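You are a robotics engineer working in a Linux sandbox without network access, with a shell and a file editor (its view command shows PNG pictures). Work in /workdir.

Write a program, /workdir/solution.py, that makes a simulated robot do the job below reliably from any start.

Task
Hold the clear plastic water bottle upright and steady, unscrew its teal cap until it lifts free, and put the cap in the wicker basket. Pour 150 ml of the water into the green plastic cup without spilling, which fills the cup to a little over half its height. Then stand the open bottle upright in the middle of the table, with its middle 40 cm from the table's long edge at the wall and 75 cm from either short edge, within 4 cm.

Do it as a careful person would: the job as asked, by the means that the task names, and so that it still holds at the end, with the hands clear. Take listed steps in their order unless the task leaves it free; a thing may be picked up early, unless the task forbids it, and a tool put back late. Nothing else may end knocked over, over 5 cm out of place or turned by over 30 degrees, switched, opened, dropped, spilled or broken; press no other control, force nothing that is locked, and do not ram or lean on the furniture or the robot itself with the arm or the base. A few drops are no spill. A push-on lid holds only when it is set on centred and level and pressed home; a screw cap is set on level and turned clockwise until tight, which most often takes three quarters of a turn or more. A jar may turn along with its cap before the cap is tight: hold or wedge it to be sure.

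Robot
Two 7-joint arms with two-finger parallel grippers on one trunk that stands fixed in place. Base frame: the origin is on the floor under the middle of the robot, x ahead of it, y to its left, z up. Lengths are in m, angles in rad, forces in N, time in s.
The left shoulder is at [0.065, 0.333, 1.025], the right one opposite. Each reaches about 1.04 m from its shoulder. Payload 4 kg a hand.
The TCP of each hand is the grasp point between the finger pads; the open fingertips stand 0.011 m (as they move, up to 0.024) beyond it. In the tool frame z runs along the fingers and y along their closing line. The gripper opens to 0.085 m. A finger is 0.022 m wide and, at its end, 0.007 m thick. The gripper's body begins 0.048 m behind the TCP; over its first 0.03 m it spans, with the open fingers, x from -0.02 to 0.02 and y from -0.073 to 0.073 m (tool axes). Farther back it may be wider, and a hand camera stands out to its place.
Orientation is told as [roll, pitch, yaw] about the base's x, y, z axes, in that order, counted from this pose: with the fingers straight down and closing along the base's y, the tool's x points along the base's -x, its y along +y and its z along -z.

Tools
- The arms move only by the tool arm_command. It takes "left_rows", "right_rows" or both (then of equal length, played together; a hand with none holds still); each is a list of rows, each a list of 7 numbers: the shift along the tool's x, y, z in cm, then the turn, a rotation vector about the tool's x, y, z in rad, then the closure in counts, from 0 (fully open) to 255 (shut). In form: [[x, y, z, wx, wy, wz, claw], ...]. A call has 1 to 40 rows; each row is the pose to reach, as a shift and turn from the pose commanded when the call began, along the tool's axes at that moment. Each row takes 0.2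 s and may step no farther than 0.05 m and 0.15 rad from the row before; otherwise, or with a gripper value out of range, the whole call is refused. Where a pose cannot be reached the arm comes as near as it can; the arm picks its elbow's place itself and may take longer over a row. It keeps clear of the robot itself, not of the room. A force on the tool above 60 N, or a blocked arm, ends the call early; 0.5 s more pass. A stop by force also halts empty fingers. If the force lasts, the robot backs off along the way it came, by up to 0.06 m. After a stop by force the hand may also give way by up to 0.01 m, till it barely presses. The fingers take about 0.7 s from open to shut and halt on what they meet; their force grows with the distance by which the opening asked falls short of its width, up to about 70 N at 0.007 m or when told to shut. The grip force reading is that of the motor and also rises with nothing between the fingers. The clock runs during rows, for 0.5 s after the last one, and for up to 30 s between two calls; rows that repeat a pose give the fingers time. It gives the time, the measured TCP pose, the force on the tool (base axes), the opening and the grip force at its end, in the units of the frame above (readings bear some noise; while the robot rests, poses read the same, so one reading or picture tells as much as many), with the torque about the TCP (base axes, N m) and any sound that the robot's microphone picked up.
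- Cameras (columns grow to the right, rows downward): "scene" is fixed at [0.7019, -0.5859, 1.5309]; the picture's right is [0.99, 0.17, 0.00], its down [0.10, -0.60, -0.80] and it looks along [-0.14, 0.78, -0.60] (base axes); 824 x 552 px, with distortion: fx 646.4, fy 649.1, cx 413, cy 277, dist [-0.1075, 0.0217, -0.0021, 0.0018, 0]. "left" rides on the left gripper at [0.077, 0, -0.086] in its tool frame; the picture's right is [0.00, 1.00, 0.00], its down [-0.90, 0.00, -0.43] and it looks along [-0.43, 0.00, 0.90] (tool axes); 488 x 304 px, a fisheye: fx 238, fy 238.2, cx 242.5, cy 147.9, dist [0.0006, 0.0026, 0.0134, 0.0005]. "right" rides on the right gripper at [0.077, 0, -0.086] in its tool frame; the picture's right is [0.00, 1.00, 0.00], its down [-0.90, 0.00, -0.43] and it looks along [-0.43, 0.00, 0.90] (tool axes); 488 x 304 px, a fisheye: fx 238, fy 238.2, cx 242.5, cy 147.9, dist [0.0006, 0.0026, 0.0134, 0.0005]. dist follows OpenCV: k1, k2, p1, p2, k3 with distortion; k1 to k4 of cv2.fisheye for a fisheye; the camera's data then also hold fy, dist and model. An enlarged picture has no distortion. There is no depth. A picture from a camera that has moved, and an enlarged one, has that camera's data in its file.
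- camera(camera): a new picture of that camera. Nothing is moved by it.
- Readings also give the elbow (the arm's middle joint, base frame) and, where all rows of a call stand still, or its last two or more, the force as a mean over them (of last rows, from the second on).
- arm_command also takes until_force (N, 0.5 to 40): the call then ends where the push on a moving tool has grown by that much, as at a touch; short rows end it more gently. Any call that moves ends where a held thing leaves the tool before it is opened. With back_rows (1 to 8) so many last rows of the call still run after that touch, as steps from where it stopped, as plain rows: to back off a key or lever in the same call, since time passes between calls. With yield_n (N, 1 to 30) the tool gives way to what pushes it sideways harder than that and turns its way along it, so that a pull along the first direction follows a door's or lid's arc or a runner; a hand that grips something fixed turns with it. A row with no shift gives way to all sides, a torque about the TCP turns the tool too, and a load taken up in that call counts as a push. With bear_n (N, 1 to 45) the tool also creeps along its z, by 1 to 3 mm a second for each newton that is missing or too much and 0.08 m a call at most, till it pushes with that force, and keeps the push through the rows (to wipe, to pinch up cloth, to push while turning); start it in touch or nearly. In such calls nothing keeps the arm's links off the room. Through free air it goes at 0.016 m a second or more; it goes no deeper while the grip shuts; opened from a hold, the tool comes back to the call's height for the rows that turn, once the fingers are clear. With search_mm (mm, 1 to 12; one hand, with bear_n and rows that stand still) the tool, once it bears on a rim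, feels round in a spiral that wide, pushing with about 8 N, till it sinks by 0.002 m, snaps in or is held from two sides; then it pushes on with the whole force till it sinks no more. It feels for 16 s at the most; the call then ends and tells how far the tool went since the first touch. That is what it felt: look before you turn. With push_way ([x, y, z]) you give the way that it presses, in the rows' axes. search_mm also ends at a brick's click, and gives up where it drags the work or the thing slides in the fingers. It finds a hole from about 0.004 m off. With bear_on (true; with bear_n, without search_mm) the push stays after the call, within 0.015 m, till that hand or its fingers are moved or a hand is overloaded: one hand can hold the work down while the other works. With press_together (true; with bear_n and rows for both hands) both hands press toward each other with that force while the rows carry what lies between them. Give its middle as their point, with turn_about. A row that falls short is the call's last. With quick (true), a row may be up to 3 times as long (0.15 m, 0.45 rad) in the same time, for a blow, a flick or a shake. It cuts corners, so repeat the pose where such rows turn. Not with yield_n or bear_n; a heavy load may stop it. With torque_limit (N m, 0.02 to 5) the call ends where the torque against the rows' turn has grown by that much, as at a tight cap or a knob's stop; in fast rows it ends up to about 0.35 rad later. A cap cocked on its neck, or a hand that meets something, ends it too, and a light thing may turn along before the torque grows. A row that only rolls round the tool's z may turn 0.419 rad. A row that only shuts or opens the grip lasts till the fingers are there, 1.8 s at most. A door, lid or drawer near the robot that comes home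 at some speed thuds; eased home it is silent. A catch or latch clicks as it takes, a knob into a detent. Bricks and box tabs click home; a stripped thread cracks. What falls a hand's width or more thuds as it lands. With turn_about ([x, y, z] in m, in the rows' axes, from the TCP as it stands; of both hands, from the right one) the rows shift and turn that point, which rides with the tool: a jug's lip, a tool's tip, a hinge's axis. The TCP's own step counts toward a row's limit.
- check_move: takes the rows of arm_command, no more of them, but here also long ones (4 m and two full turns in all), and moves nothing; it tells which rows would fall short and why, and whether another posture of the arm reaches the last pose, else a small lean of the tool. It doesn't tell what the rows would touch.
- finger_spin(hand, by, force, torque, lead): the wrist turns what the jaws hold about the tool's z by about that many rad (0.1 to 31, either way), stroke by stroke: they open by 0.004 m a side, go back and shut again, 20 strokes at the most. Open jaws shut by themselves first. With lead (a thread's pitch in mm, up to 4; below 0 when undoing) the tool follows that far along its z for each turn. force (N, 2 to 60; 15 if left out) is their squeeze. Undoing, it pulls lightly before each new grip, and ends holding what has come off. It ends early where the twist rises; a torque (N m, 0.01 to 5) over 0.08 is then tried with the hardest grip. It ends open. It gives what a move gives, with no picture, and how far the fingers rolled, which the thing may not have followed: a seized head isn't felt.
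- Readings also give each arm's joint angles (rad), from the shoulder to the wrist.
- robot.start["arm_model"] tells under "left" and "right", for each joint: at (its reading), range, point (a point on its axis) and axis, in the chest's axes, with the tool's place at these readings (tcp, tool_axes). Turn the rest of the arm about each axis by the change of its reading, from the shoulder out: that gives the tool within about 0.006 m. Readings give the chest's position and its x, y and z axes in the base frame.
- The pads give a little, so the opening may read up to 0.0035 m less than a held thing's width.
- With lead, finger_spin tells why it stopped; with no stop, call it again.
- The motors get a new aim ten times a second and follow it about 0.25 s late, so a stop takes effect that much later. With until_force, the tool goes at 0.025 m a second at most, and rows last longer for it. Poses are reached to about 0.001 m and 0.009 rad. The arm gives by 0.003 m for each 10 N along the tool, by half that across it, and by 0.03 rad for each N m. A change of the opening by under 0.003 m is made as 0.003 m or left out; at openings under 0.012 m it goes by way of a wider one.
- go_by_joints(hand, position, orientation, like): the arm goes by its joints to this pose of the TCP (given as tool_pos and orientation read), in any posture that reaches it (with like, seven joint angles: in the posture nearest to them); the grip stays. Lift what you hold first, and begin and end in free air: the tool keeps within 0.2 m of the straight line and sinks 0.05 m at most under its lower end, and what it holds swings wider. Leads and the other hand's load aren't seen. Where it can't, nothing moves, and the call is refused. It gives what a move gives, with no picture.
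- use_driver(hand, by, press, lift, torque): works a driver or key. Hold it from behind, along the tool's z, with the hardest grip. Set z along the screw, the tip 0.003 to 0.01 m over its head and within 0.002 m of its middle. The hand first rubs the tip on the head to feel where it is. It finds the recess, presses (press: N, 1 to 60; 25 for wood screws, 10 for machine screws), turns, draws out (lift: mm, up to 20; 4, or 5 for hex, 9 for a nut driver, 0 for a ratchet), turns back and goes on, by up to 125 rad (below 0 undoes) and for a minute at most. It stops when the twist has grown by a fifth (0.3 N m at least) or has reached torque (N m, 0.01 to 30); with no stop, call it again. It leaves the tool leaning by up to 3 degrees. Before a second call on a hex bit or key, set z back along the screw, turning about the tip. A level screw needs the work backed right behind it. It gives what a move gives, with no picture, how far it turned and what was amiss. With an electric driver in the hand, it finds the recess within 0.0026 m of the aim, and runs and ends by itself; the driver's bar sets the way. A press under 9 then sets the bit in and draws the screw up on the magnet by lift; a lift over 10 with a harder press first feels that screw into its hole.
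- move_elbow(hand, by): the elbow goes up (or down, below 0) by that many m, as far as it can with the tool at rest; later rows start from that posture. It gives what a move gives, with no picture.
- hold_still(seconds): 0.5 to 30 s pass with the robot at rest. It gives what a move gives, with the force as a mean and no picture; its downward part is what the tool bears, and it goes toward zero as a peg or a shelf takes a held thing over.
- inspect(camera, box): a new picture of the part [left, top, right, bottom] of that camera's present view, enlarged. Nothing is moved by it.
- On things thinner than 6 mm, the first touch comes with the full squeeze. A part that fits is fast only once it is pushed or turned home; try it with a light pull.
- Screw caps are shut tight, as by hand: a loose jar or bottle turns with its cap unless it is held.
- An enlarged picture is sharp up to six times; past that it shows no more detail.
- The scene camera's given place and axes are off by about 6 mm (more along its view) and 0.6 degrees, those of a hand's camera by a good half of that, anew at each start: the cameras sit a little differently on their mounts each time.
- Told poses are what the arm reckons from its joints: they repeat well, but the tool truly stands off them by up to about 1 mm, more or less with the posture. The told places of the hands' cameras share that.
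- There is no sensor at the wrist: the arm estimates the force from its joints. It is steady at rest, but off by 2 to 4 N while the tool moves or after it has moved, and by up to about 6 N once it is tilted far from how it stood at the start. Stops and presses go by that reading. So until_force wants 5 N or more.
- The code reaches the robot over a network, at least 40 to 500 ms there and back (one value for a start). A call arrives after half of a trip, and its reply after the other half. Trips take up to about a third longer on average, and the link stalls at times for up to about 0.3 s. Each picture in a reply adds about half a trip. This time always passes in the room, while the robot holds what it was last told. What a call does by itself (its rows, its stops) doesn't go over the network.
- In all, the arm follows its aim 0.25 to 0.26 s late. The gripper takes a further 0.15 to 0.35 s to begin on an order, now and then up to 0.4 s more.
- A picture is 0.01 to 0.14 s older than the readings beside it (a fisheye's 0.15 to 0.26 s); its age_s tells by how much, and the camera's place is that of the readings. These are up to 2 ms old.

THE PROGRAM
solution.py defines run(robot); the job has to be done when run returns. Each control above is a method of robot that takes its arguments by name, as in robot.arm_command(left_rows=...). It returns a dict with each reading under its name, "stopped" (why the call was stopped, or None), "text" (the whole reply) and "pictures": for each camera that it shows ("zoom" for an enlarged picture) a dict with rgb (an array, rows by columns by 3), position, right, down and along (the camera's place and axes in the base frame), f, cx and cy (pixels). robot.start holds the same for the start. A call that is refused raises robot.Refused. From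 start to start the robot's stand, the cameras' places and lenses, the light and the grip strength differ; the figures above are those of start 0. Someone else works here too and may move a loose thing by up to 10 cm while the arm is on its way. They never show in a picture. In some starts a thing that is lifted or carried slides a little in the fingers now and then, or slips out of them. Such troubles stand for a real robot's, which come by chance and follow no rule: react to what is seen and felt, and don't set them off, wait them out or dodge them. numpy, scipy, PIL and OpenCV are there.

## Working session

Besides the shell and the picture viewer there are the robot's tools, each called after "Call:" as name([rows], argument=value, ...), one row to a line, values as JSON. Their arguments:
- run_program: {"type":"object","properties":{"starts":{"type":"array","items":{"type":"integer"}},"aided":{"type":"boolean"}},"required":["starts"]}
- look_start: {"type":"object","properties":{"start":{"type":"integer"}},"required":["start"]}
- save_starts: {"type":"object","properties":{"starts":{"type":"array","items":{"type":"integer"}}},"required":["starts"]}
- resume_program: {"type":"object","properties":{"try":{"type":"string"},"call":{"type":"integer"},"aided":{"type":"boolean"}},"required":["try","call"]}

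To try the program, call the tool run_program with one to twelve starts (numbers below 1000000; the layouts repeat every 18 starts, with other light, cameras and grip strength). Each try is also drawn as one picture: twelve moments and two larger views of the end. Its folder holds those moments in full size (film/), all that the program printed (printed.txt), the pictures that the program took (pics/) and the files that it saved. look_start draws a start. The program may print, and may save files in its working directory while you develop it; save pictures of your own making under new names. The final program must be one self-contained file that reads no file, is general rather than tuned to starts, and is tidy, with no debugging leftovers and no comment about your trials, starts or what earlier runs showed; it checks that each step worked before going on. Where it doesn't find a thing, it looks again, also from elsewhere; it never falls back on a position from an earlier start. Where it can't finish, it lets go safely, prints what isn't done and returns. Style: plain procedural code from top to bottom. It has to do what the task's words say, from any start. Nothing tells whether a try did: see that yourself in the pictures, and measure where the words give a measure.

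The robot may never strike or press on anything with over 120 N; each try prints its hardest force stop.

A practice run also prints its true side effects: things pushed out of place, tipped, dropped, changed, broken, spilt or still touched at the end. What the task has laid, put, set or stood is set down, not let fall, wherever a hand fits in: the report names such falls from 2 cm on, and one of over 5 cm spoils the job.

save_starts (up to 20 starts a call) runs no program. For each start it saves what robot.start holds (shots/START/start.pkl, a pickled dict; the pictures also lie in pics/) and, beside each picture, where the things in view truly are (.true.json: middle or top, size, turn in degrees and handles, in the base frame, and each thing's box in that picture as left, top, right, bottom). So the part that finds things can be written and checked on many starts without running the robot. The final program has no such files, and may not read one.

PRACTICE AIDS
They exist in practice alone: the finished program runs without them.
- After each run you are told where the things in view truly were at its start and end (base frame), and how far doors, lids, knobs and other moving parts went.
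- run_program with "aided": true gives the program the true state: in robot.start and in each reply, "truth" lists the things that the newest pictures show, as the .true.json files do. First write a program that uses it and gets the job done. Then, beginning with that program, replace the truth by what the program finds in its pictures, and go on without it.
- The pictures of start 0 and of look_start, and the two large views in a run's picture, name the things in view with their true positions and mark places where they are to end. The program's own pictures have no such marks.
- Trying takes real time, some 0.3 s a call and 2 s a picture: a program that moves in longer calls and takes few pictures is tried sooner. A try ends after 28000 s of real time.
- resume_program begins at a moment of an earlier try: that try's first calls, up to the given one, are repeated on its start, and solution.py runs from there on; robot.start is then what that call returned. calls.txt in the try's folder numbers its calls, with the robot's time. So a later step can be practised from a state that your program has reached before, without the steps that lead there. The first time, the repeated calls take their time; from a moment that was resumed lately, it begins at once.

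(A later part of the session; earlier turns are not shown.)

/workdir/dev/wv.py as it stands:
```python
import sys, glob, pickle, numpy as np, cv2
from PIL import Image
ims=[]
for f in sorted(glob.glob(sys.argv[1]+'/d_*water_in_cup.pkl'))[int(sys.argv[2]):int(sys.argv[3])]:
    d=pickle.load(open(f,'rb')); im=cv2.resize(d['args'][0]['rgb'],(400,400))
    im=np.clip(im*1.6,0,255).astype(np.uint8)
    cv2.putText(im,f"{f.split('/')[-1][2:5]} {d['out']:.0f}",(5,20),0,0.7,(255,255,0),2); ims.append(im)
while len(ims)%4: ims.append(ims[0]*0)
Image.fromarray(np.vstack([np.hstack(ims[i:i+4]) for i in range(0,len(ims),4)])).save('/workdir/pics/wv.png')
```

```bash
cd /workdir; for s in 6 10 11; do echo == $s; awk '/>> pour$/{p=1} p' runs/062_start$s/log.txt | grep -v "fit_ring\|cpu=.*fit" | cut -c1-235 | head -75; done
```

```text
== 6
>> pour
>> line_up_with_cup
  #74 135.2 arm l n=5 p=[0.6254, 0.4046, 1.0894] c=0 w=0.0853 g=0.1 F=[0.8, 0.3, -0.6] Mz=-0.02 q=[-0.4, 0.7, -0.7, 0.8, 0.5, 1.8, -0.1] B=[0.613, 0.136, 0.906] tilt=0 yaw=-59.0 inR=[17.  0.  3.] cap=[0.625, 0.406, 0.806]  
  #75 137.6 arm l n=9 p=[0.4499, 0.3298, 1.2089] c=0 w=0.0853 g=0.1 F=[1.9, 0.3, 0.0] Mz=-0.08 q=[-0.6, 0.3, -0.9, 1.1, 0.2, 1.9, -0.2] B=[0.613, 0.136, 0.906] tilt=0 yaw=-59.0 inR=[17.  0.  3.] cap=[0.625, 0.406, 0.806]  
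>> carry_bottle
  #76 140.3 arm r n=11 p=[0.6103, 0.1354, 1.0341] c=64 w=0.0637 g=7.1 F=[0.1, 0.6, -2.1] Mz=-0.11 q=[0.9, 0.8, -0.1, 1.8, -0.8, -1.3, 0.4] B=[0.613, 0.136, 1.052] tilt=0 yaw=-59.0 inR=[18.  0.  3.] cap=[0.625, 0.406, 0.806]  
  #77 144.1 arm r n=16 p=[0.709, -0.0979, 1.0283] c=64 w=0.0637 g=6.7 F=[-0.6, 0.8, -1.1] Mz=-0.12 q=[0.4, 0.8, 0.0, 2.1, -0.1, -1.3, 0.0] B=[0.711, -0.098, 1.046] tilt=0 yaw=-59.0 inR=[18.  1.  2.] cap=[0.625, 0.406, 0.806]  
  #78 147.2 arm l n=13 p=[0.5592, 0.1613, 1.1079] c=0 w=0.0853 g=0.1 F=[0.5, 0.4, -1.7] Mz=0.1 q=[-0.2, 0.2, -0.7, 1.7, 0.4, 0.8, -1.6] B=[0.711, -0.098, 1.046] tilt=0 yaw=-59.0 inR=[17.  1.  2.] cap=[0.625, 0.406, 0.806]  
  #79 148.6 arm l n=4 p=[0.5999, 0.0937, 1.0487] c=0 w=0.0853 g=0.1 F=[-0.3, 0.1, -1.2] Mz=0.11 q=[0.1, 0.4, -0.6, 1.6, 0.7, 0.8, -1.9] B=[0.711, -0.098, 1.046] tilt=0 yaw=-59.0 inR=[17.  0.  2.] cap=[0.625, 0.406, 0.806]  
  #80 find_cup -> [0.6713 0.0125 0.7844] cpu=0.02
  #81 fit_rim -> (array([0.6681, 0.0193, 0.8902]), np.float64(0.8166666666666667)) cpu=0.01
  #82 150.5 arm r n=6 p=[0.6999, -0.1012, 0.9591] c=64 w=0.0637 g=6.3 F=[1.0, 1.4, -1.3] Mz=-0.04 q=[0.4, 0.9, 0.0, 2.1, -0.2, -1.5, -0.0] B=[0.702, -0.101, 0.977] tilt=0 yaw=-60.0 inR=[18.  0.  2.] cap=[0.625, 0.406, 0.806]  
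  #83 155.9 arm r n=24 p=[0.7012, -0.1012, 0.9594] c=64 w=0.0637 g=7.1 F=[-0.4, 1.1, -1.3] Mz=-0.11 q=[0.7, 1.0, 0.4, 2.1, -0.2, -1.4, 0.8] B=[0.699, -0.086, 0.968] tilt=62 yaw=-44.0 inR=[18.  0.  2.] cap=[0.625, 0.406, 0.806]  
  #84 157.8 arm r n=7 p=[0.6997, -0.1017, 0.9049] c=64 w=0.0637 g=7.3 F=[-0.4, 1.6, -0.7] Mz=-0.05 q=[0.7, 1.1, 0.4, 2.1, -0.2, -1.5, 0.8] B=[0.698, -0.085, 0.911] tilt=70 yaw=-35.0 inR=[18.  0.  3.] cap=[0.625, 0.406, 0.806]  
  #85 fit_rim -> (array([0.6686, 0.0188, 0.8885]), np.float64(0.9916666666666667)) cpu=0.01
  #85 water_in_cup -> 0.0 cpu=0.01
>> pour_most
  #86 159.5 arm r n=5 p=[0.7014, -0.1024, 0.8972] c=64 w=0.0637 g=7.1 F=[0.3, 1.4, -0.5] Mz=-0.07 q=[0.7, 1.2, 0.5, 2.1, -0.3, -1.5, 0.9] B=[0.699, -0.086, 0.902] tilt=75 yaw=-28.0 inR=[17.  0.  2.] cap=[0.625, 0.406, 0.806]  
  #87 fit_rim -> (array([0.6686, 0.0188, 0.8884]), np.float64(0.9416666666666667)) cpu=0.01
  #87 water_in_cup -> 0.0 cpu=0.01
  #88 160.4 arm r n=1 p=[0.7011, -0.1034, 0.8958] c=64 w=0.0637 g=7.6 F=[-0.1, 1.9, 0.0] Mz=-0.13 q=[0.7, 1.2, 0.5, 2.1, -0.3, -1.5, 0.9] B=[0.699, -0.087, 0.9] tilt=76 yaw=-26.0 inR=[17.  0.  2.] cap=[0.625, 0.406, 0.806]  
  #89 fit_rim -> (array([0.6686, 0.0188, 0.8884]), np.float64(0.9416666666666667)) cpu=0.01
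  #89 water_in_cup -> 0.0 cpu=0.01
  #90 161.3 arm r n=1 p=[0.7002, -0.1046, 0.8952] c=64 w=0.0637 g=7.3 F=[0.9, 1.2, -0.7] Mz=-0.03 q=[0.7, 1.2, 0.5, 2.1, -0.3, -1.5, 0.9] B=[0.698, -0.088, 0.899] tilt=77 yaw=-23.0 inR=[17.  0.  2.] cap=[0.625, 0.406, 0.806]  
  #91 fit_rim -> (array([0.6686, 0.0186, 0.8885]), np.float64(0.9583333333333334)) cpu=0.01
  #91 water_in_cup -> 0.0 cpu=0.01
  #92 162.2 arm r n=1 p=[0.7021, -0.1033, 0.8983] c=64 w=0.0637 g=7.4 F=[0.2, 1.1, -1.9] Mz=-0.04 q=[0.8, 1.2, 0.5, 2.1, -0.3, -1.5, 0.9] B=[0.7, -0.087, 0.902] tilt=78 yaw=-22.0 inR=[17.  0.  2.] cap=[0.625, 0.406, 0.806]  
  #93 fit_rim -> (array([0.6687, 0.0188, 0.8885]), np.float64(0.95)) cpu=0.01
  #93 water_in_cup -> 0.0 cpu=0.01
  #94 163.1 arm r n=1 p=[0.7013, -0.1048, 0.8998] c=64 w=0.0637 g=7.6 F=[1.0, 2.0, -3.2] Mz=-0.19 q=[0.8, 1.2, 0.5, 2.1, -0.3, -1.5, 0.9] B=[0.699, -0.087, 0.903] tilt=79 yaw=-19.0 inR=[18. -0.  2.] cap=[0.625, 0.406, 0.806]  
  #95 fit_rim -> (array([0.6687, 0.0188, 0.8884]), np.float64(0.9666666666666667)) cpu=0.01
  #95 water_in_cup -> 0.0 cpu=0.01
  #96 164.0 arm r n=1 p=[0.7013, -0.1045, 0.9004] c=64 w=0.0637 g=8.1 F=[1.0, 1.5, -2.1] Mz=-0.16 q=[0.8, 1.2, 0.5, 2.1, -0.3, -1.5, 1.0] B=[0.699, -0.087, 0.904] tilt=80 yaw=-16.0 inR=[18.  1.  2.] cap=[0.625, 0.406, 0.806]  
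  #97 fit_rim -> (array([0.6687, 0.0188, 0.8885]), np.float64(0.9333333333333333)) cpu=0.01
  #97 water_in_cup -> 0.0 cpu=0.01
  #98 164.9 arm r n=1 p=[0.7012, -0.1043, 0.9023] c=64 w=0.0637 g=7.0 F=[-0.2, 1.1, -1.6] Mz=-0.11 q=[0.8, 1.2, 0.5, 2.1, -0.3, -1.5, 1.0] B=[0.699, -0.087, 0.905] tilt=81 yaw=-14.0 inR=[17. -0.  2.] cap=[0.625, 0.406, 0.806]  
  #99 fit_rim -> (array([0.6686, 0.0188, 0.8886]), np.float64(0.975)) cpu=0.01
  #99 water_in_cup -> 0.0 cpu=0.01
  #100 165.8 arm r n=1 p=[0.7011, -0.1044, 0.9038] c=64 w=0.0637 g=7.5 F=[0.5, 1.1, -1.8] Mz=-0.08 q=[0.8, 1.2, 0.5, 2.1, -0.3, -1.5, 1.0] B=[0.699, -0.087, 0.906] tilt=82 yaw=-12.0 inR=[17. -0.  3.] cap=[0.625, 0.406, 0.806]  
  #101 fit_rim -> (array([0.6686, 0.0188, 0.8884]), np.float64(0.9583333333333334)) cpu=0.01
  #101 water_in_cup -> 0.0 cpu=0.01
  #102 166.7 arm r n=1 p=[0.7013, -0.1054, 0.9048] c=64 w=0.0637 g=7.4 F=[0.5, 1.5, -2.6] Mz=-0.16 q=[0.8, 1.2, 0.5, 2.1, -0.3, -1.5, 1.0] B=[0.699, -0.088, 0.907] tilt=83 yaw=-9.0 inR=[18.  0.  2.] cap=[0.625, 0.406, 0.806]  
  #103 fit_rim -> (array([0.6686, 0.0188, 0.8885]), np.float64(0.9583333333333334)) cpu=0.01
  #103 water_in_cup -> 0.0 cpu=0.01
  #104 167.5 arm r n=1 p=[0.7014, -0.1049, 0.9073] c=64 w=0.0637 g=7.8 F=[0.5, 2.1, -1.8] Mz=-0.22 q=[0.8, 1.2, 0.5, 2.1, -0.3, -1.5, 1.0] B=[0.699, -0.088, 0.909] tilt=84 yaw=-5.0 inR=[17. -0.  2.] cap=[0.625, 0.406, 0.806]  
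  #105 fit_rim -> (array([0.6686, 0.0188, 0.8886]), np.float64(0.925)) cpu=0.01
  #105 water_in_cup -> 0.0 cpu=0.01
  #106 168.4 arm r n=1 p=[0.7014, -0.1048, 0.908] c=64 w=0.0637 g=7.4 F=[-0.3, 1.9, -2.3] Mz=-0.15 q=[0.8, 1.2, 0.5, 2.1, -0.3, -1.5, 1.0] B=[0.699, -0.087, 0.91] tilt=85 yaw=-2.0 inR=[18.  0.  2.] cap=[0.625, 0.406, 0.806]  
  #107 fit_rim -> (array([0.6686, 0.0187, 0.8885]), np.float64(0.9)) cpu=0.01
  #107 water_in_cup -> 0.0 cpu=0.01
  #108 169.3 arm r n=1 p=[0.7013, -0.105, 0.9111] c=64 w=0.0637 g=7.3 F=[0.3, 1.6, -1.8] Mz=-0.16 q=[0.8, 1.2, 0.5, 2.1, -0.2, -1.5, 1.0] B=[0.699, -0.087, 0.912] tilt=86 yaw=1.0 inR=[18. -0.  3.] cap=[0.625, 0.406, 0.806]  
  #109 fit_rim -> (array([0.6686, 0.0189, 0.8887]), np.float64(0.9083333333333333)) cpu=0.01
  #109 water_in_cup -> 0.0 cpu=0.01
  #110 170.2 arm r n=1 p=[0.7016, -0.1044, 0.911] c=64 w=0.0637 g=7.8 F=[0.1, 0.5, -0.5] Mz=-0.03 q=[0.8, 1.2, 0.6, 2.1, -0.3, -1.5, 1.0] B=[0.699, -0.087, 0.912] tilt=87 yaw=4.0 inR=[18.  0.  2.] cap=[0.625, 0.406, 0.806]  
  #111 fit_rim -> (array([0.6686, 0.0188, 0.8886]), np.float64(0.9166666666666666)) cpu=0.01
  #111 water_in_cup -> 0.0 cpu=0.01
  #112 171.1 arm r n=1 p=[0.7017, -0.1053, 0.9124] c=64 w=0.0637 g=7.1 F=[0.5, 1.3, -1.0] Mz=-0.1 q=[0.8, 1.2, 0.6, 2.1, -0.3, -1.5, 1.0] B=[0.699, -0.088, 0.913] tilt=88 yaw=7.0 inR=[17. -0.  2.] cap=[0.625, 0.406, 0.806]  
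  #113 fit_rim -> (array([0.6686, 0.0189, 0.8886]), np.float64(0.9)) cpu=0.01
  #113 water_in_cup -> 15.114250346814563 cpu=0.01
  #114 172.0 arm r n=1 p=[0.7013, -0.1042, 0.9148] c=64 w=0.0637 g=7.8 F=[0.9, 2.0, -1.5] Mz=-0.19 q=[0.8, 1.2, 0.6, 2.1, -0.3, -1.4, 1.0] B=[0.699, -0.087, 0.915] tilt=89 yaw=10.0 inR=[17. -0.  2.] cap=[0.625, 0.406, 0.806]  
  #115 fit_rim -> (array([0.6686, 0.0188, 0.8886]), np.float64(0.8583333333333333)) cpu=0.02
  #115 water_in_cup -> 25.073734724429976 cpu=0.01
  #116 172.9 arm r n=1 p=[0.7004, -0.1041, 0.9142] c=64 w=0.0637 g=7.3 F=[1.0, 2.1, -1.9] Mz=-0.22 q=[0.8, 1.2, 0.6, 2.1, -0.3, -1.4, 1.1] B=[0.698, -0.087, 0.915] tilt=89 yaw=12.0 inR=[17.  1.  2.] cap=[0.625, 0.406, 0.806]  
  #117 fit_rim -> (array([0.6686, 0.0189, 0.8888]), np.float64(0.8666666666666667)) cpu=0.01
  #117 water_in_cup -> 32.84278909461937 cpu=0.01
  #118 173.8 arm r n=1 p=[0.7023, -0.1041, 0.9164] c=64 w=0.0637 g=6.9 F=[0.1, 1.0, -0.8] Mz=-0.09 q=[0.8, 1.2, 0.6, 2.1, -0.3, -1.5, 1.1] B=[0.7, -0.087, 0.916] tilt=90 yaw=16.0 inR=[17. -0.  2.] cap=[0.625, 0.406, 0.806]  
  #119 fit_rim -> (array([0.6686, 0.0189, 0.8888]), np.float64(0.85)) cpu=0.01
  #119 water_in_cup -> 44.79348189031715 cpu=0.01
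  #120 174.7 arm r n=1 p=[0.7008, -0.1046, 0.9172] c=64 w=0.0637 g=7.7 F=[0.2, 1.0, -0.9] Mz=-0.02 q=[0.8, 1.1, 0.6, 2.1, -0.3, -1.4, 1.1] B=[0.699, -0.087, 0.917] tilt=90 yaw=17.0 inR=[17. -0.  3.] cap=[0.625, 0.406, 0.806]  
  #121 fit_rim -> (array([0.6686, 0.0189, 0.8887]), np.float64(0.85)) cpu=0.01
  #121 water_in_cup -> 61.29071715881052 cpu=0.01
  #122 175.5 arm r n=1 p=[0.701, -0.1044, 0.9181] c=64 w=0.0637 g=7.8 F=[0.6, 1.4, 0.1] Mz=-0.07 q=[0.8, 1.2, 0.6, 2.1, -0.3, -1.5, 1.1] B=[0.699, -0.087, 0.918] tilt=90 yaw=17.0 inR=[17.  0.  3.] cap=[0.625, 0.406, 0.806]  
  #123 fit_rim -> (array([0.6685, 0.0189, 0.8888]), np.float64(0.9333333333333333)) cpu=0.01
  #123 water_in_cup -> 72.47224998645554 cpu=0.01
  #124 176.4 arm r n=1 p=[0.701, -0.1036, 0.9187] c=64 w=0.0637 g=6.8 F=[-0.2, 0.5, -1.5] Mz=-0.06 q=[0.8, 1.2, 0.6, 2.1, -0.3, -1.4, 1.1] B=[0.699, -0.086, 0.918] tilt=91 yaw=20.0 inR=[18. -0.  3.] cap=[0.625, 0.406, 0.806]  
== 10
>> pour
>> line_up_with_cup
  #73 141.1 arm l n=5 p=[0.6123, 0.3433, 1.0878] c=0 w=0.0848 g=0.0 F=[1.2, -0.1, 0.4] Mz=-0.08 q=[-0.4, 0.7, -0.8, 0.9, 0.5, 1.7, -0.3] B=[0.598, 0.106, 0.907] tilt=0 yaw=-89.0 inR=[19. -1.  1.] cap=[0.612, 0.344, 0.806]  
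  #74 143.4 arm l n=8 p=[0.4504, 0.3305, 1.2083] c=0 w=0.0848 g=0.1 F=[0.3, -0.7, 0.5] Mz=-0.1 q=[-0.6, 0.3, -1.0, 1.1, 0.3, 1.9, -0.2] B=[0.599, 0.106, 0.907] tilt=0 yaw=-89.0 inR=[19. -0.  2.] cap=[0.612, 0.344, 0.806]  
>> carry_bottle
  #75 146.3 arm r n=11 p=[0.5973, 0.105, 1.0323] c=64 w=0.0635 g=7.4 F=[0.9, -1.0, 0.7] Mz=-0.01 q=[0.9, 0.8, -0.1, 1.9, -0.7, -1.3, 0.3] B=[0.598, 0.105, 1.05] tilt=0 yaw=-89.0 inR=[18.  0.  1.] cap=[0.612, 0.344, 0.806]  
  #76 151.0 arm r n=20 p=[0.6681, -0.2125, 1.0402] c=64 w=0.0635 g=6.5 F=[0.4, -0.8, 1.5] Mz=0.18 q=[0.2, 0.7, 0.2, 2.3, 0.2, -1.4, -0.1] B=[0.669, -0.212, 1.058] tilt=0 yaw=-89.0 inR=[18. -0.  1.] cap=[0.612, 0.344, 0.806]  
  #77 154.3 arm l n=13 p=[0.5197, 0.0474, 1.1188] c=0 w=0.0848 g=0.1 F=[0.7, -0.2, 1.1] Mz=-0.1 q=[0.3, 0.2, -0.5, 1.6, 0.5, 0.9, -1.9] B=[0.669, -0.213, 1.058] tilt=0 yaw=-89.0 inR=[18.  0.  1.] cap=[0.612, 0.344, 0.806]  
  #78 155.8 arm l n=4 p=[0.5592, -0.021, 1.0601] c=0 w=0.0848 g=0.0 F=[1.1, -0.3, 0.5] Mz=-0.1 q=[0.5, 0.4, -0.5, 1.5, 0.7, 0.9, -2.1] B=[0.669, -0.213, 1.059] tilt=0 yaw=-89.0 inR=[19.  0.  1.] cap=[0.612, 0.344, 0.806]  
  #79 find_cup -> [ 0.6085 -0.0698  0.7953] cpu=0.02
  #80 157.2 arm l n=2 p=[0.5589, -0.0214, 1.0884] c=0 w=0.0848 g=0.1 F=[1.2, 0.0, 0.2] Mz=-0.16 q=[0.5, 0.4, -0.5, 1.4, 0.6, 1.0, -2.1] B=[0.669, -0.212, 1.058] tilt=0 yaw=-89.0 inR=[18. -0.  1.] cap=[0.612, 0.344, 0.806]  
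  #81 160.9 arm l n=15 p=[0.4498, 0.3299, 1.2068] c=0 w=0.0848 g=0.1 F=[1.6, -0.1, 0.4] Mz=0.01 q=[-0.5, 0.3, -0.7, 1.1, 0.2, 1.8, -0.2] B=[0.67, -0.213, 1.058] tilt=0 yaw=-89.0 inR=[18.  1.  2.] cap=[0.612, 0.344, 0.806]  
>> carry_bottle
  #82 163.2 arm r n=8 p=[0.6619, -0.1826, 0.9258] c=64 w=0.0635 g=6.3 F=[-0.7, 0.6, 2.9] Mz=0.0 q=[0.2, 1.0, 0.2, 2.2, 0.3, -1.7, -0.1] B=[0.663, -0.182, 0.944] tilt=0 yaw=-79.0 inR=[18. -0.  1.] cap=[0.612, 0.344, 0.806]  
  #83 167.1 arm l n=15 p=[0.47, 0.0479, 1.119] c=0 w=0.0848 g=0.0 F=[0.3, 1.1, 0.9] Mz=-0.28 q=[0.5, 0.2, -0.4, 1.6, 0.6, 1.1, -2.2] B=[0.663, -0.183, 0.943] tilt=0 yaw=-79.0 inR=[17.  0.  1.] cap=[0.612, 0.344, 0.806]  
  #84 168.7 arm l n=4 p=[0.5207, -0.014, 1.0593] c=0 w=0.0848 g=0.1 F=[0.4, 0.5, 0.5] Mz=-0.23 q=[0.6, 0.4, -0.4, 1.5, 0.7, 1.0, -2.4] B=[0.663, -0.183, 0.944] tilt=0 yaw=-79.0 inR=[18.  0.  2.] cap=[0.612, 0.344, 0.806]  
  #85 find_cup -> [ 0.6035 -0.0648  0.7953] cpu=0.02
  #86 fit_rim -> (array([ 0.6061, -0.065 ,  0.8889]), np.float64(0.975)) cpu=0.01
  #87 170.6 arm r n=3 p=[0.6589, -0.1773, 0.9583] c=64 w=0.0635 g=7.0 F=[0.6, -0.1, 1.8] Mz=-0.08 q=[0.2, 0.9, 0.2, 2.3, 0.3, -1.7, -0.1] B=[0.66, -0.177, 0.976] tilt=0 yaw=-79.0 inR=[18.  0.  1.] cap=[0.612, 0.344, 0.806]  
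  #88 176.1 arm r n=24 p=[0.6585, -0.1788, 0.9577] c=64 w=0.0635 g=7.4 F=[-0.3, 0.3, 1.9] Mz=-0.06 q=[0.5, 1.0, 0.5, 2.3, 0.3, -1.8, 0.7] B=[0.653, -0.164, 0.967] tilt=62 yaw=-92.0 inR=[18.  1.  1.] cap=[0.612, 0.344, 0.806]  
  #89 178.2 arm r n=7 p=[0.6588, -0.1781, 0.9037] c=64 w=0.0635 g=8.5 F=[0.8, -0.1, 2.0] Mz=-0.1 q=[0.5, 1.2, 0.5, 2.2, 0.2, -1.9, 0.8] B=[0.653, -0.162, 0.91] tilt=70 yaw=-102.0 inR=[18.  0.  2.] cap=[0.612, 0.344, 0.806]  
  #90 fit_rim -> (array([ 0.6062, -0.0648,  0.8888]), np.float64(1.0)) cpu=0.01
  #90 water_in_cup -> 0.0 cpu=0.01
>> pour_most
  #91 180.2 arm r n=5 p=[0.66, -0.1791, 0.8968] c=64 w=0.0635 g=7.7 F=[-0.2, -0.5, 1.5] Mz=-0.02 q=[0.5, 1.2, 0.6, 2.2, 0.1, -1.9, 0.8] B=[0.654, -0.163, 0.902] tilt=75 yaw=-108.0 inR=[18.  1.  1.] cap=[0.612, 0.344, 0.806]  
  #92 fit_rim -> (array([ 0.6061, -0.0647,  0.889 ]), np.float64(0.9583333333333334)) cpu=0.01
  #92 water_in_cup -> 0.0 cpu=0.01
  #93 181.4 arm r n=1 p=[0.6597, -0.1801, 0.894] c=64 w=0.0635 g=7.7 F=[0.0, -0.6, 2.8] Mz=0.17 q=[0.5, 1.2, 0.6, 2.2, 0.1, -1.9, 0.8] B=[0.654, -0.164, 0.899] tilt=76 yaw=-110.0 inR=[18.  1.  2.] cap=[0.612, 0.344, 0.806]  
  #94 fit_rim -> (array([ 0.606 , -0.0647,  0.889 ]), np.float64(0.9833333333333333)) cpu=0.01
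  #94 water_in_cup -> 0.0 cpu=0.01
  #95 182.7 arm r n=1 p=[0.6605, -0.1804, 0.8954] c=64 w=0.0635 g=7.7 F=[0.4, 0.4, 2.4] Mz=-0.09 q=[0.5, 1.2, 0.6, 2.2, 0.1, -1.9, 0.8] B=[0.655, -0.164, 0.9] tilt=77 yaw=-113.0 inR=[18.  1.  2.] cap=[0.612, 0.344, 0.806]  
  #96 fit_rim -> (array([ 0.6061, -0.0647,  0.889 ]), np.float64(0.9666666666666667)) cpu=0.01
  #96 water_in_cup -> 0.0 cpu=0.01
  #97 183.9 arm r n=1 p=[0.6598, -0.1813, 0.897] c=64 w=0.0635 g=7.7 F=[0.4, -0.1, 2.6] Mz=-0.04 q=[0.5, 1.2, 0.6, 2.2, 0.1, -1.9, 0.9] B=[0.654, -0.165, 0.901] tilt=78 yaw=-116.0 inR=[18.  0.  2.] cap=[0.612, 0.344, 0.806]  
  #98 fit_rim -> (array([ 0.6061, -0.0646,  0.8891]), np.float64(0.9416666666666667)) cpu=0.01
  #98 water_in_cup -> 0.0 cpu=0.01
  #99 185.1 arm r n=1 p=[0.6603, -0.1808, 0.8978] c=64 w=0.0635 g=7.9 F=[0.4, -0.2, 1.5] Mz=-0.01 q=[0.5, 1.2, 0.6, 2.2, 0.1, -1.9, 0.9] B=[0.654, -0.164, 0.902] tilt=79 yaw=-116.0 inR=[18.  1.  1.] cap=[0.612, 0.344, 0.806]  
  #100 fit_rim -> (array([ 0.6061, -0.0646,  0.8891]), np.float64(0.9166666666666666)) cpu=0.01
  #100 water_in_cup -> 0.0 cpu=0.01
  #101 186.4 arm r n=1 p=[0.6605, -0.1809, 0.8994] c=64 w=0.0635 g=8.0 F=[-0.2, -0.1, 2.2] Mz=-0.02 q=[0.5, 1.2, 0.6, 2.2, 0.1, -1.9, 0.9] B=[0.654, -0.165, 0.903] tilt=80 yaw=-121.0 inR=[18.  1.  1.] cap=[0.612, 0.344, 0.806]  
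  #102 fit_rim -> (array([ 0.6061, -0.0646,  0.8891]), np.float64(0.925)) cpu=0.01
  #102 water_in_cup -> 0.0 cpu=0.01
  #103 187.6 arm r n=1 p=[0.6601, -0.1821, 0.9021] c=64 w=0.0635 g=7.6 F=[0.9, 0.4, 1.9] Mz=-0.04 q=[0.5, 1.2, 0.6, 2.2, 0.1, -1.9, 0.9] B=[0.654, -0.165, 0.905] tilt=81 yaw=-122.0 inR=[18. -0.  2.] cap=[0.612, 0.344, 0.806]  
  #104 fit_rim -> (array([ 0.6061, -0.0646,  0.8891]), np.float64(0.9583333333333334)) cpu=0.01
  #104 water_in_cup -> 0.0 cpu=0.01
  #105 188.8 arm r n=1 p=[0.6604, -0.1812, 0.9022] c=64 w=0.0635 g=7.6 F=[0.5, -0.3, 2.0] Mz=0.0 q=[0.5, 1.2, 0.6, 2.2, 0.1, -1.9, 0.9] B=[0.654, -0.165, 0.905] tilt=82 yaw=-125.0 inR=[18.  0.  1.] cap=[0.612, 0.344, 0.806]  
  #106 fit_rim -> (array([ 0.6061, -0.0647,  0.889 ]), np.float64(0.9583333333333334)) cpu=0.01
  #106 water_in_cup -> 0.0 cpu=0.01
  #107 190.1 arm r n=1 p=[0.6605, -0.1811, 0.9047] c=64 w=0.0635 g=8.2 F=[0.4, -0.1, 1.2] Mz=-0.07 q=[0.5, 1.2, 0.6, 2.2, 0.1, -1.9, 0.9] B=[0.654, -0.165, 0.907] tilt=83 yaw=-129.0 inR=[17.  0.  1.] cap=[0.612, 0.344, 0.806]  
  #108 fit_rim -> (array([ 0.6062, -0.0647,  0.8889]), np.float64(0.9583333333333334)) cpu=0.01
  #108 water_in_cup -> 0.0 cpu=0.01
  #109 191.3 arm r n=1 p=[0.6605, -0.1814, 0.9052] c=64 w=0.0635 g=7.1 F=[-1.0, 0.4, 2.2] Mz=-0.2 q=[0.5, 1.2, 0.6, 2.2, 0.1, -1.9, 0.9] B=[0.654, -0.165, 0.907] tilt=84 yaw=-133.0 inR=[18. -0.  1.] cap=[0.612, 0.344, 0.806]  
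  #110 fit_rim -> (array([ 0.606 , -0.0646,  0.8891]), np.float64(0.9166666666666666)) cpu=0.01
  #110 water_in_cup -> 0.0 cpu=0.01
  #111 192.6 arm r n=1 p=[0.66, -0.1818, 0.9085] c=64 w=0.0635 g=7.5 F=[0.7, -1.0, 0.3] Mz=0.15 q=[0.5, 1.2, 0.6, 2.2, 0.1, -1.9, 0.9] B=[0.654, -0.165, 0.91] tilt=85 yaw=-136.0 inR=[18. -0.  2.] cap=[0.612, 0.344, 0.806]  
  #112 fit_rim -> (array([ 0.606 , -0.0647,  0.889 ]), np.float64(0.9166666666666666)) cpu=0.01
  #112 water_in_cup -> 0.0 cpu=0.01
  #113 193.8 arm r n=1 p=[0.6603, -0.1808, 0.9076] c=64 w=0.0635 g=7.4 F=[-0.1, -0.2, 2.2] Mz=0.03 q=[0.5, 1.2, 0.6, 2.2, 0.1, -1.9, 0.9] B=[0.654, -0.164, 0.909] tilt=86 yaw=-139.0 inR=[18.  0.  1.] cap=[0.612, 0.344, 0.806]  
  #114 fit_rim -> (array([ 0.606 , -0.0646,  0.8891]), np.float64(0.8833333333333333)) cpu=0.01
  #114 water_in_cup -> 0.0 cpu=0.01
  #115 195.0 arm r n=1 p=[0.66, -0.1819, 0.9109] c=64 w=0.0635 g=8.2 F=[0.2, -0.3, 1.3] Mz=0.03 q=[0.5, 1.2, 0.6, 2.2, 0.1, -1.9, 0.9] B=[0.654, -0.165, 0.912] tilt=87 yaw=-142.0 inR=[18.  0.  2.] cap=[0.612, 0.344, 0.806]  
  #116 fit_rim -> (array([ 0.6062, -0.0647,  0.8889]), np.float64(0.9083333333333333)) cpu=0.01
  #116 water_in_cup -> 9.54284880561318 cpu=0.01
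  #117 196.2 arm r n=1 p=[0.6608, -0.1818, 0.9117] c=64 w=0.0635 g=8.2 F=[-0.3, 0.7, 2.1] Mz=-0.27 q=[0.5, 1.2, 0.6, 2.2, 0.1, -1.9, 1.0] B=[0.655, -0.165, 0.913] tilt=88 yaw=-146.0 inR=[18.  1.  2.] cap=[0.612, 0.344, 0.806]  
  #118 fit_rim -> (array([ 0.6061, -0.0647,  0.8889]), np.float64(0.875)) cpu=0.01
  #118 water_in_cup -> 19.823445958417903 cpu=0.01
  #119 197.4 arm r n=1 p=[0.6605, -0.1803, 0.9128] c=64 w=0.0635 g=7.9 F=[0.6, 0.2, 2.5] Mz=-0.07 q=[0.6, 1.2, 0.7, 2.2, 0.1, -1.9, 1.0] B=[0.654, -0.164, 0.914] tilt=88 yaw=-148.0 inR=[18.  1.  1.] cap=[0.612, 0.344, 0.806]  
  #120 fit_rim -> (array([ 0.6062, -0.0647,  0.889 ]), np.float64(0.875)) cpu=0.01
  #120 water_in_cup -> 32.35260516184457 cpu=0.01
  #121 198.7 arm r n=1 p=[0.6601, -0.1813, 0.914] c=64 w=0.0635 g=6.9 F=[-0.3, 0.9, 1.9] Mz=-0.33 q=[0.6, 1.2, 0.7, 2.2, 0.1, -1.9, 1.0] B=[0.654, -0.165, 0.915] tilt=90 yaw=-153.0 inR=[17.  1.  1.] cap=[0.612, 0.344, 0.806]  
  #122 fit_rim -> (array([ 0.606 , -0.0646,  0.8891]), np.float64(0.9083333333333333)) cpu=0.01
  #122 water_in_cup -> 37.77867955502279 cpu=0.01
  #123 199.9 arm r n=1 p=[0.6598, -0.1817, 0.9155] c=64 w=0.0635 g=7.4 F=[-0.8, 0.4, 2.9] Mz=-0.2 q=[0.6, 1.2, 0.7, 2.2, 0.1, -1.9, 1.0] B=[0.654, -0.165, 0.916] tilt=90 yaw=-154.0 inR=[18.  0.  2.] cap=[0.612, 0.344, 0.806]  
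  #124 fit_rim -> (array([ 0.606 , -0.0647,  0.889 ]), np.float64(0.875)) cpu=0.01
  #124 water_in_cup -> 55.546546739857185 cpu=0.01
== 11
>> pour
>> line_up_with_cup
  #73 131.2 arm l n=5 p=[0.5648, 0.3455, 1.0894] c=0 w=0.0852 g=0.0 F=[0.7, -0.4, -2.1] Mz=0.04 q=[-0.4, 0.6, -0.8, 1.1, 0.4, 1.6, -0.3] B=[0.593, 0.088, 0.906] tilt=0 yaw=-89.0 inR=[16. -0.  3.] cap=[0.566, 0.346, 0.806]  
  #74 133.2 arm l n=7 p=[0.4505, 0.3308, 1.2092] c=0 w=0.0852 g=0.1 F=[0.9, 0.4, -1.7] Mz=0.04 q=[-0.6, 0.3, -0.9, 1.1, 0.3, 1.9, -0.2] B=[0.593, 0.088, 0.906] tilt=0 yaw=-89.0 inR=[16. -0.  3.] cap=[0.566, 0.346, 0.806]  
>> carry_bottle
  #75 136.0 arm r n=11 p=[0.5914, 0.0867, 1.0335] c=64 w=0.0636 g=7.0 F=[0.5, 0.3, -5.5] Mz=-0.27 q=[0.9, 0.8, -0.1, 2.0, -0.7, -1.3, 0.3] B=[0.594, 0.087, 1.051] tilt=0 yaw=-89.0 inR=[17.  0.  3.] cap=[0.566, 0.346, 0.806]  
  #76 140.2 arm r n=18 p=[0.7291, -0.172, 1.0354] c=64 w=0.0636 g=7.3 F=[1.3, 1.7, -6.3] Mz=-0.2 q=[0.3, 0.7, 0.1, 2.1, 0.1, -1.3, -0.1] B=[0.731, -0.171, 1.052] tilt=0 yaw=-89.0 inR=[17. -0.  2.] cap=[0.566, 0.346, 0.806]  
  #77 143.4 arm l n=13 p=[0.5789, 0.0888, 1.1143] c=0 w=0.0852 g=0.1 F=[-0.3, 0.7, -0.5] Mz=0.26 q=[0.0, 0.3, -0.7, 1.5, 0.5, 0.9, -1.8] B=[0.731, -0.171, 1.053] tilt=0 yaw=-89.0 inR=[17. -0.  2.] cap=[0.566, 0.346, 0.806]  
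  #78 144.8 arm l n=4 p=[0.6211, 0.0194, 1.0562] c=0 w=0.0852 g=0.0 F=[1.8, -0.1, 0.3] Mz=0.3 q=[0.3, 0.5, -0.6, 1.4, 0.7, 0.9, -2.0] B=[0.731, -0.171, 1.053] tilt=0 yaw=-89.0 inR=[17. -0.  2.] cap=[0.566, 0.346, 0.806]  
  #79 find_cup -> [ 0.6918 -0.0614  0.7914] cpu=0.02
  #80 fit_rim -> (array([ 0.6894, -0.0578,  0.8906]), np.float64(0.7666666666666667)) cpu=0.01
  #81 146.9 arm r n=6 p=[0.7217, -0.1789, 0.9584] c=64 w=0.0636 g=6.9 F=[0.0, -0.2, -6.5] Mz=0.06 q=[0.2, 0.9, 0.1, 2.1, 0.1, -1.5, -0.1] B=[0.724, -0.178, 0.975] tilt=0 yaw=-89.0 inR=[17. -0.  2.] cap=[0.566, 0.346, 0.806]  
  #82 152.2 arm r n=24 p=[0.7221, -0.1776, 0.959] c=64 w=0.0636 g=7.3 F=[0.7, 0.9, -5.4] Mz=-0.22 q=[0.5, 1.0, 0.5, 2.1, -0.0, -1.5, 0.7] B=[0.721, -0.162, 0.967] tilt=62 yaw=-103.0 inR=[17. -0.  3.] cap=[0.566, 0.346, 0.806]  
  #83 154.2 arm r n=7 p=[0.7217, -0.1784, 0.9051] c=64 w=0.0636 g=7.8 F=[1.1, 0.0, -6.0] Mz=-0.08 q=[0.6, 1.2, 0.5, 2.1, -0.1, -1.6, 0.8] B=[0.72, -0.162, 0.911] tilt=70 yaw=-111.0 inR=[17. -0.  3.] cap=[0.566, 0.346, 0.806]  
  #84 fit_rim -> (array([ 0.6902, -0.0586,  0.8881]), np.float64(0.9916666666666667)) cpu=0.01
  #84 water_in_cup -> 0.0 cpu=0.01
>> pour_most
  #85 156.0 arm r n=5 p=[0.7208, -0.1835, 0.8959] c=64 w=0.0636 g=7.6 F=[-0.6, 0.7, -5.6] Mz=-0.3 q=[0.6, 1.2, 0.5, 2.1, -0.1, -1.6, 0.8] B=[0.719, -0.167, 0.9] tilt=75 yaw=-119.0 inR=[17. -0.  3.] cap=[0.566, 0.346, 0.806]  
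  #86 fit_rim -> (array([ 0.6903, -0.0586,  0.888 ]), np.float64(0.9583333333333334)) cpu=0.01
  #86 water_in_cup -> 0.0 cpu=0.01
  #87 157.0 arm r n=1 p=[0.7213, -0.1845, 0.8951] c=64 w=0.0636 g=7.5 F=[0.6, 0.2, -5.2] Mz=-0.1 q=[0.6, 1.2, 0.5, 2.1, -0.1, -1.6, 0.8] B=[0.719, -0.168, 0.899] tilt=76 yaw=-121.0 inR=[17. -0.  2.] cap=[0.566, 0.346, 0.806]  
  #88 fit_rim -> (array([ 0.6903, -0.0586,  0.8879]), np.float64(0.975)) cpu=0.01
  #88 water_in_cup -> 0.0 cpu=0.01
  #89 157.9 arm r n=1 p=[0.7213, -0.1844, 0.8956] c=64 w=0.0636 g=7.9 F=[1.2, 0.2, -5.5] Mz=-0.08 q=[0.6, 1.2, 0.5, 2.1, -0.1, -1.6, 0.8] B=[0.719, -0.168, 0.899] tilt=77 yaw=-123.0 inR=[17. -0.  2.] cap=[0.566, 0.346, 0.806]  
  #90 fit_rim -> (array([ 0.6903, -0.0586,  0.888 ]), np.float64(0.95)) cpu=0.01
  #90 water_in_cup -> 0.0 cpu=0.01
  #91 158.9 arm r n=1 p=[0.7213, -0.1847, 0.8972] c=64 w=0.0636 g=7.7 F=[1.0, 1.1, -5.2] Mz=-0.34 q=[0.6, 1.2, 0.5, 2.1, -0.1, -1.6, 0.9] B=[0.719, -0.168, 0.901] tilt=78 yaw=-125.0 inR=[17.  0.  2.] cap=[0.566, 0.346, 0.806]  
  #92 fit_rim -> (array([ 0.6903, -0.0585,  0.888 ]), np.float64(0.9583333333333334)) cpu=0.01
  #92 water_in_cup -> 0.0 cpu=0.01
  #93 159.9 arm r n=1 p=[0.7218, -0.1855, 0.899] c=64 w=0.0636 g=7.5 F=[1.0, -0.2, -6.1] Mz=-0.21 q=[0.6, 1.2, 0.6, 2.1, -0.1, -1.6, 0.9] B=[0.72, -0.169, 0.902] tilt=79 yaw=-128.0 inR=[17. -0.  3.] cap=[0.566, 0.346, 0.806]  
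  #94 fit_rim -> (array([ 0.6903, -0.0586,  0.8882]), np.float64(0.95)) cpu=0.01
  #94 water_in_cup -> 0.0 cpu=0.01
  #95 160.8 arm r n=1 p=[0.7215, -0.1851, 0.8995] c=64 w=0.0636 g=7.4 F=[2.2, -0.6, -6.2] Mz=-0.06 q=[0.6, 1.2, 0.6, 2.1, -0.1, -1.6, 0.9] B=[0.719, -0.168, 0.903] tilt=80 yaw=-130.0 inR=[18.  0.  2.] cap=[0.566, 0.346, 0.806]  
  #96 fit_rim -> (array([ 0.6903, -0.0586,  0.8881]), np.float64(0.9333333333333333)) cpu=0.01
  #96 water_in_cup -> 0.0 cpu=0.01
  #97 161.8 arm r n=1 p=[0.7215, -0.1847, 0.9024] c=64 w=0.0636 g=7.2 F=[0.4, 1.2, -5.5] Mz=-0.29 q=[0.6, 1.2, 0.6, 2.1, -0.1, -1.6, 0.9] B=[0.719, -0.168, 0.905] tilt=81 yaw=-133.0 inR=[17. -0.  2.] cap=[0.566, 0.346, 0.806]  
  #98 fit_rim -> (array([ 0.6903, -0.0585,  0.888 ]), np.float64(0.95)) cpu=0.01
  #98 water_in_cup -> 0.0 cpu=0.01
  #99 162.8 arm r n=1 p=[0.7217, -0.1858, 0.9025] c=64 w=0.0636 g=7.5 F=[0.1, 1.8, -5.4] Mz=-0.42 q=[0.6, 1.2, 0.6, 2.1, -0.1, -1.6, 0.9] B=[0.72, -0.169, 0.905] tilt=82 yaw=-136.0 inR=[17.  0.  3.] cap=[0.566, 0.346, 0.806]  
  #100 fit_rim -> (array([ 0.6902, -0.0586,  0.8884]), np.float64(0.95)) cpu=0.01
  #100 water_in_cup -> 0.0 cpu=0.01
  #101 163.7 arm r n=1 p=[0.7216, -0.1856, 0.9058] c=64 w=0.0636 g=7.4 F=[0.1, 0.1, -5.3] Mz=-0.24 q=[0.6, 1.2, 0.6, 2.1, -0.1, -1.6, 0.9] B=[0.72, -0.169, 0.908] tilt=83 yaw=-139.0 inR=[17.  0.  3.] cap=[0.566, 0.346, 0.806]  
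  #102 fit_rim -> (array([ 0.6903, -0.0586,  0.8882]), np.float64(0.9833333333333333)) cpu=0.02
  #102 water_in_cup -> 0.0 cpu=0.01
  #103 164.7 arm r n=1 p=[0.7212, -0.1857, 0.9059] c=64 w=0.0636 g=7.9 F=[0.4, 1.8, -5.2] Mz=-0.36 q=[0.6, 1.2, 0.6, 2.1, -0.1, -1.6, 0.9] B=[0.719, -0.169, 0.908] tilt=84 yaw=-143.0 inR=[17.  0.  2.] cap=[0.566, 0.346, 0.806]  
  #104 fit_rim -> (array([ 0.6902, -0.0585,  0.8881]), np.float64(0.95)) cpu=0.01
  #104 water_in_cup -> 0.0 cpu=0.01
  #105 165.7 arm r n=1 p=[0.7218, -0.1862, 0.908] c=64 w=0.0636 g=7.6 F=[0.5, 0.0, -5.3] Mz=-0.09 q=[0.6, 1.2, 0.6, 2.1, -0.1, -1.6, 0.9] B=[0.72, -0.169, 0.91] tilt=85 yaw=-146.0 inR=[17.  1.  3.] cap=[0.566, 0.346, 0.806]  
  #106 fit_rim -> (array([ 0.6903, -0.0586,  0.8881]), np.float64(0.9416666666666667)) cpu=0.01
  #106 water_in_cup -> 0.0 cpu=0.01
  #107 166.7 arm r n=1 p=[0.7218, -0.1854, 0.9105] c=64 w=0.0636 g=7.1 F=[0.1, 1.3, -4.9] Mz=-0.33 q=[0.6, 1.2, 0.6, 2.1, -0.1, -1.6, 0.9] B=[0.72, -0.168, 0.912] tilt=86 yaw=-149.0 inR=[17.  0.  3.] cap=[0.566, 0.346, 0.806]  
  #108 fit_rim -> (array([ 0.6903, -0.0586,  0.8882]), np.float64(0.95)) cpu=0.02
  #108 water_in_cup -> 0.0 cpu=0.01
  #109 167.6 arm r n=1 p=[0.7212, -0.1857, 0.9114] c=64 w=0.0636 g=7.6 F=[0.9, 1.1, -5.9] Mz=-0.35 q=[0.6, 1.2, 0.6, 2.1, -0.1, -1.6, 1.0] B=[0.719, -0.169, 0.912] tilt=87 yaw=-154.0 inR=[17. -0.  2.] cap=[0.566, 0.346, 0.806]  
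  #110 fit_rim -> (array([ 0.6903, -0.0585,  0.8883]), np.float64(0.8666666666666667)) cpu=0.02
  #110 water_in_cup -> 0.0 cpu=0.01
  #111 168.6 arm r n=1 p=[0.7214, -0.1864, 0.9127] c=64 w=0.0636 g=6.9 F=[0.4, -0.2, -5.5] Mz=-0.21 q=[0.6, 1.2, 0.6, 2.1, -0.1, -1.6, 1.0] B=[0.719, -0.169, 0.913] tilt=88 yaw=-157.0 inR=[17. -0.  2.] cap=[0.566, 0.346, 0.806]  
  #112 fit_rim -> (array([ 0.6902, -0.0584,  0.8885]), np.float64(0.8916666666666667)) cpu=0.02
  #112 water_in_cup -> 20.297699982898617 cpu=0.01
  #113 169.6 arm r n=1 p=[0.7221, -0.1847, 0.9133] c=64 w=0.0636 g=7.8 F=[0.5, 1.8, -5.0] Mz=-0.35 q=[0.6, 1.2, 0.6, 2.1, -0.1, -1.6, 1.0] B=[0.72, -0.167, 0.914] tilt=88 yaw=-159.0 inR=[18.  0.  3.] cap=[0.566, 0.346, 0.806]  
  #114 fit_rim -> (array([ 0.6903, -0.0585,  0.8882]), np.float64(0.8833333333333333)) cpu=0.01
  #114 water_in_cup -> 27.001254860654715 cpu=0.01
  #115 170.5 arm r n=1 p=[0.7211, -0.185, 0.9151] c=64 w=0.0636 g=7.6 F=[0.6, -0.5, -6.3] Mz=-0.06 q=[0.6, 1.2, 0.6, 2.1, -0.1, -1.6, 1.0] B=[0.719, -0.168, 0.915] tilt=89 yaw=-163.0 inR=[17. -0.  2.] cap=[0.566, 0.346, 0.806]  
  #116 fit_rim -> (array([ 0.6902, -0.0585,  0.8884]), np.float64(0.8833333333333333)) cpu=0.01
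  #116 water_in_cup -> 35.30298569963834 cpu=0.01
  #117 171.5 arm r n=1 p=[0.7214, -0.186, 0.9164] c=64 w=0.0636 g=7.3 F=[-1.1, 0.6, -5.2] Mz=-0.28 q=[0.6, 1.2, 0.6, 2.1, -0.1, -1.6, 1.0] B=[0.719, -0.169, 0.916] tilt=90 yaw=-165.0 inR=[17. -0.  2.] cap=[0.566, 0.346, 0.806]  
  #118 fit_rim -> (array([ 0.6901, -0.0583,  0.8887]), np.float64(0.8833333333333333)) cpu=0.01
  #118 water_in_cup -> 50.39131058197298 cpu=0.01
  #119 172.5 arm r n=1 p=[0.7212, -0.1845, 0.9167] c=64 w=0.0636 g=7.5 F=[0.9, 0.9, -5.3] Mz=-0.39 q=[0.6, 1.2, 0.6, 2.1, -0.1, -1.6, 1.0] B=[0.719, -0.167, 0.917] tilt=90 yaw=-167.0 inR=[17.  0.  2.] cap=[0.566, 0.346, 0.806]  
  #120 fit_rim -> (array([ 0.6903, -0.0585,  0.8883]), np.float64(0.875)) cpu=0.01
  #120 water_in_cup -> 66.57984955985249 cpu=0.01
  #121 173.4 arm r n=1 p=[0.722, -0.1856, 0.9183] c=64 w=0.0636 g=6.7 F=[0.6, 1.7, -4.8] Mz=-0.46 q=[0.6, 1.2, 0.7, 2.1, -0.1, -1.6, 1.0] B=[0.72, -0.168, 0.918] tilt=91 yaw=-169.0 inR=[18. -0.  3.] cap=[0.566, 0.346, 0.806]  
  #122 fit_rim -> (array([ 0.6903, -0.0584,  0.8883]), np.float64(0.925)) cpu=0.01
  #122 water_in_cup -> 78.98975355348628 cpu=0.01
  #123 174.4 arm r n=1 p=[0.7217, -0.1843, 0.9184] c=64 w=0.0636 g=7.1 F=[0.4, 1.3, -4.5] Mz=-0.4 q=[0.6, 1.2, 0.6, 2.1, -0.1, -1.6, 1.0] B=[0.719, -0.167, 0.918] tilt=91 yaw=-168.0 inR=[17. -0.  2.] cap=[0.566, 0.346, 0.806]  
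```

```bash
cd /workdir; python3 dev/wv.py runs/062_start6 -16 100
```

```text
(no output)
```

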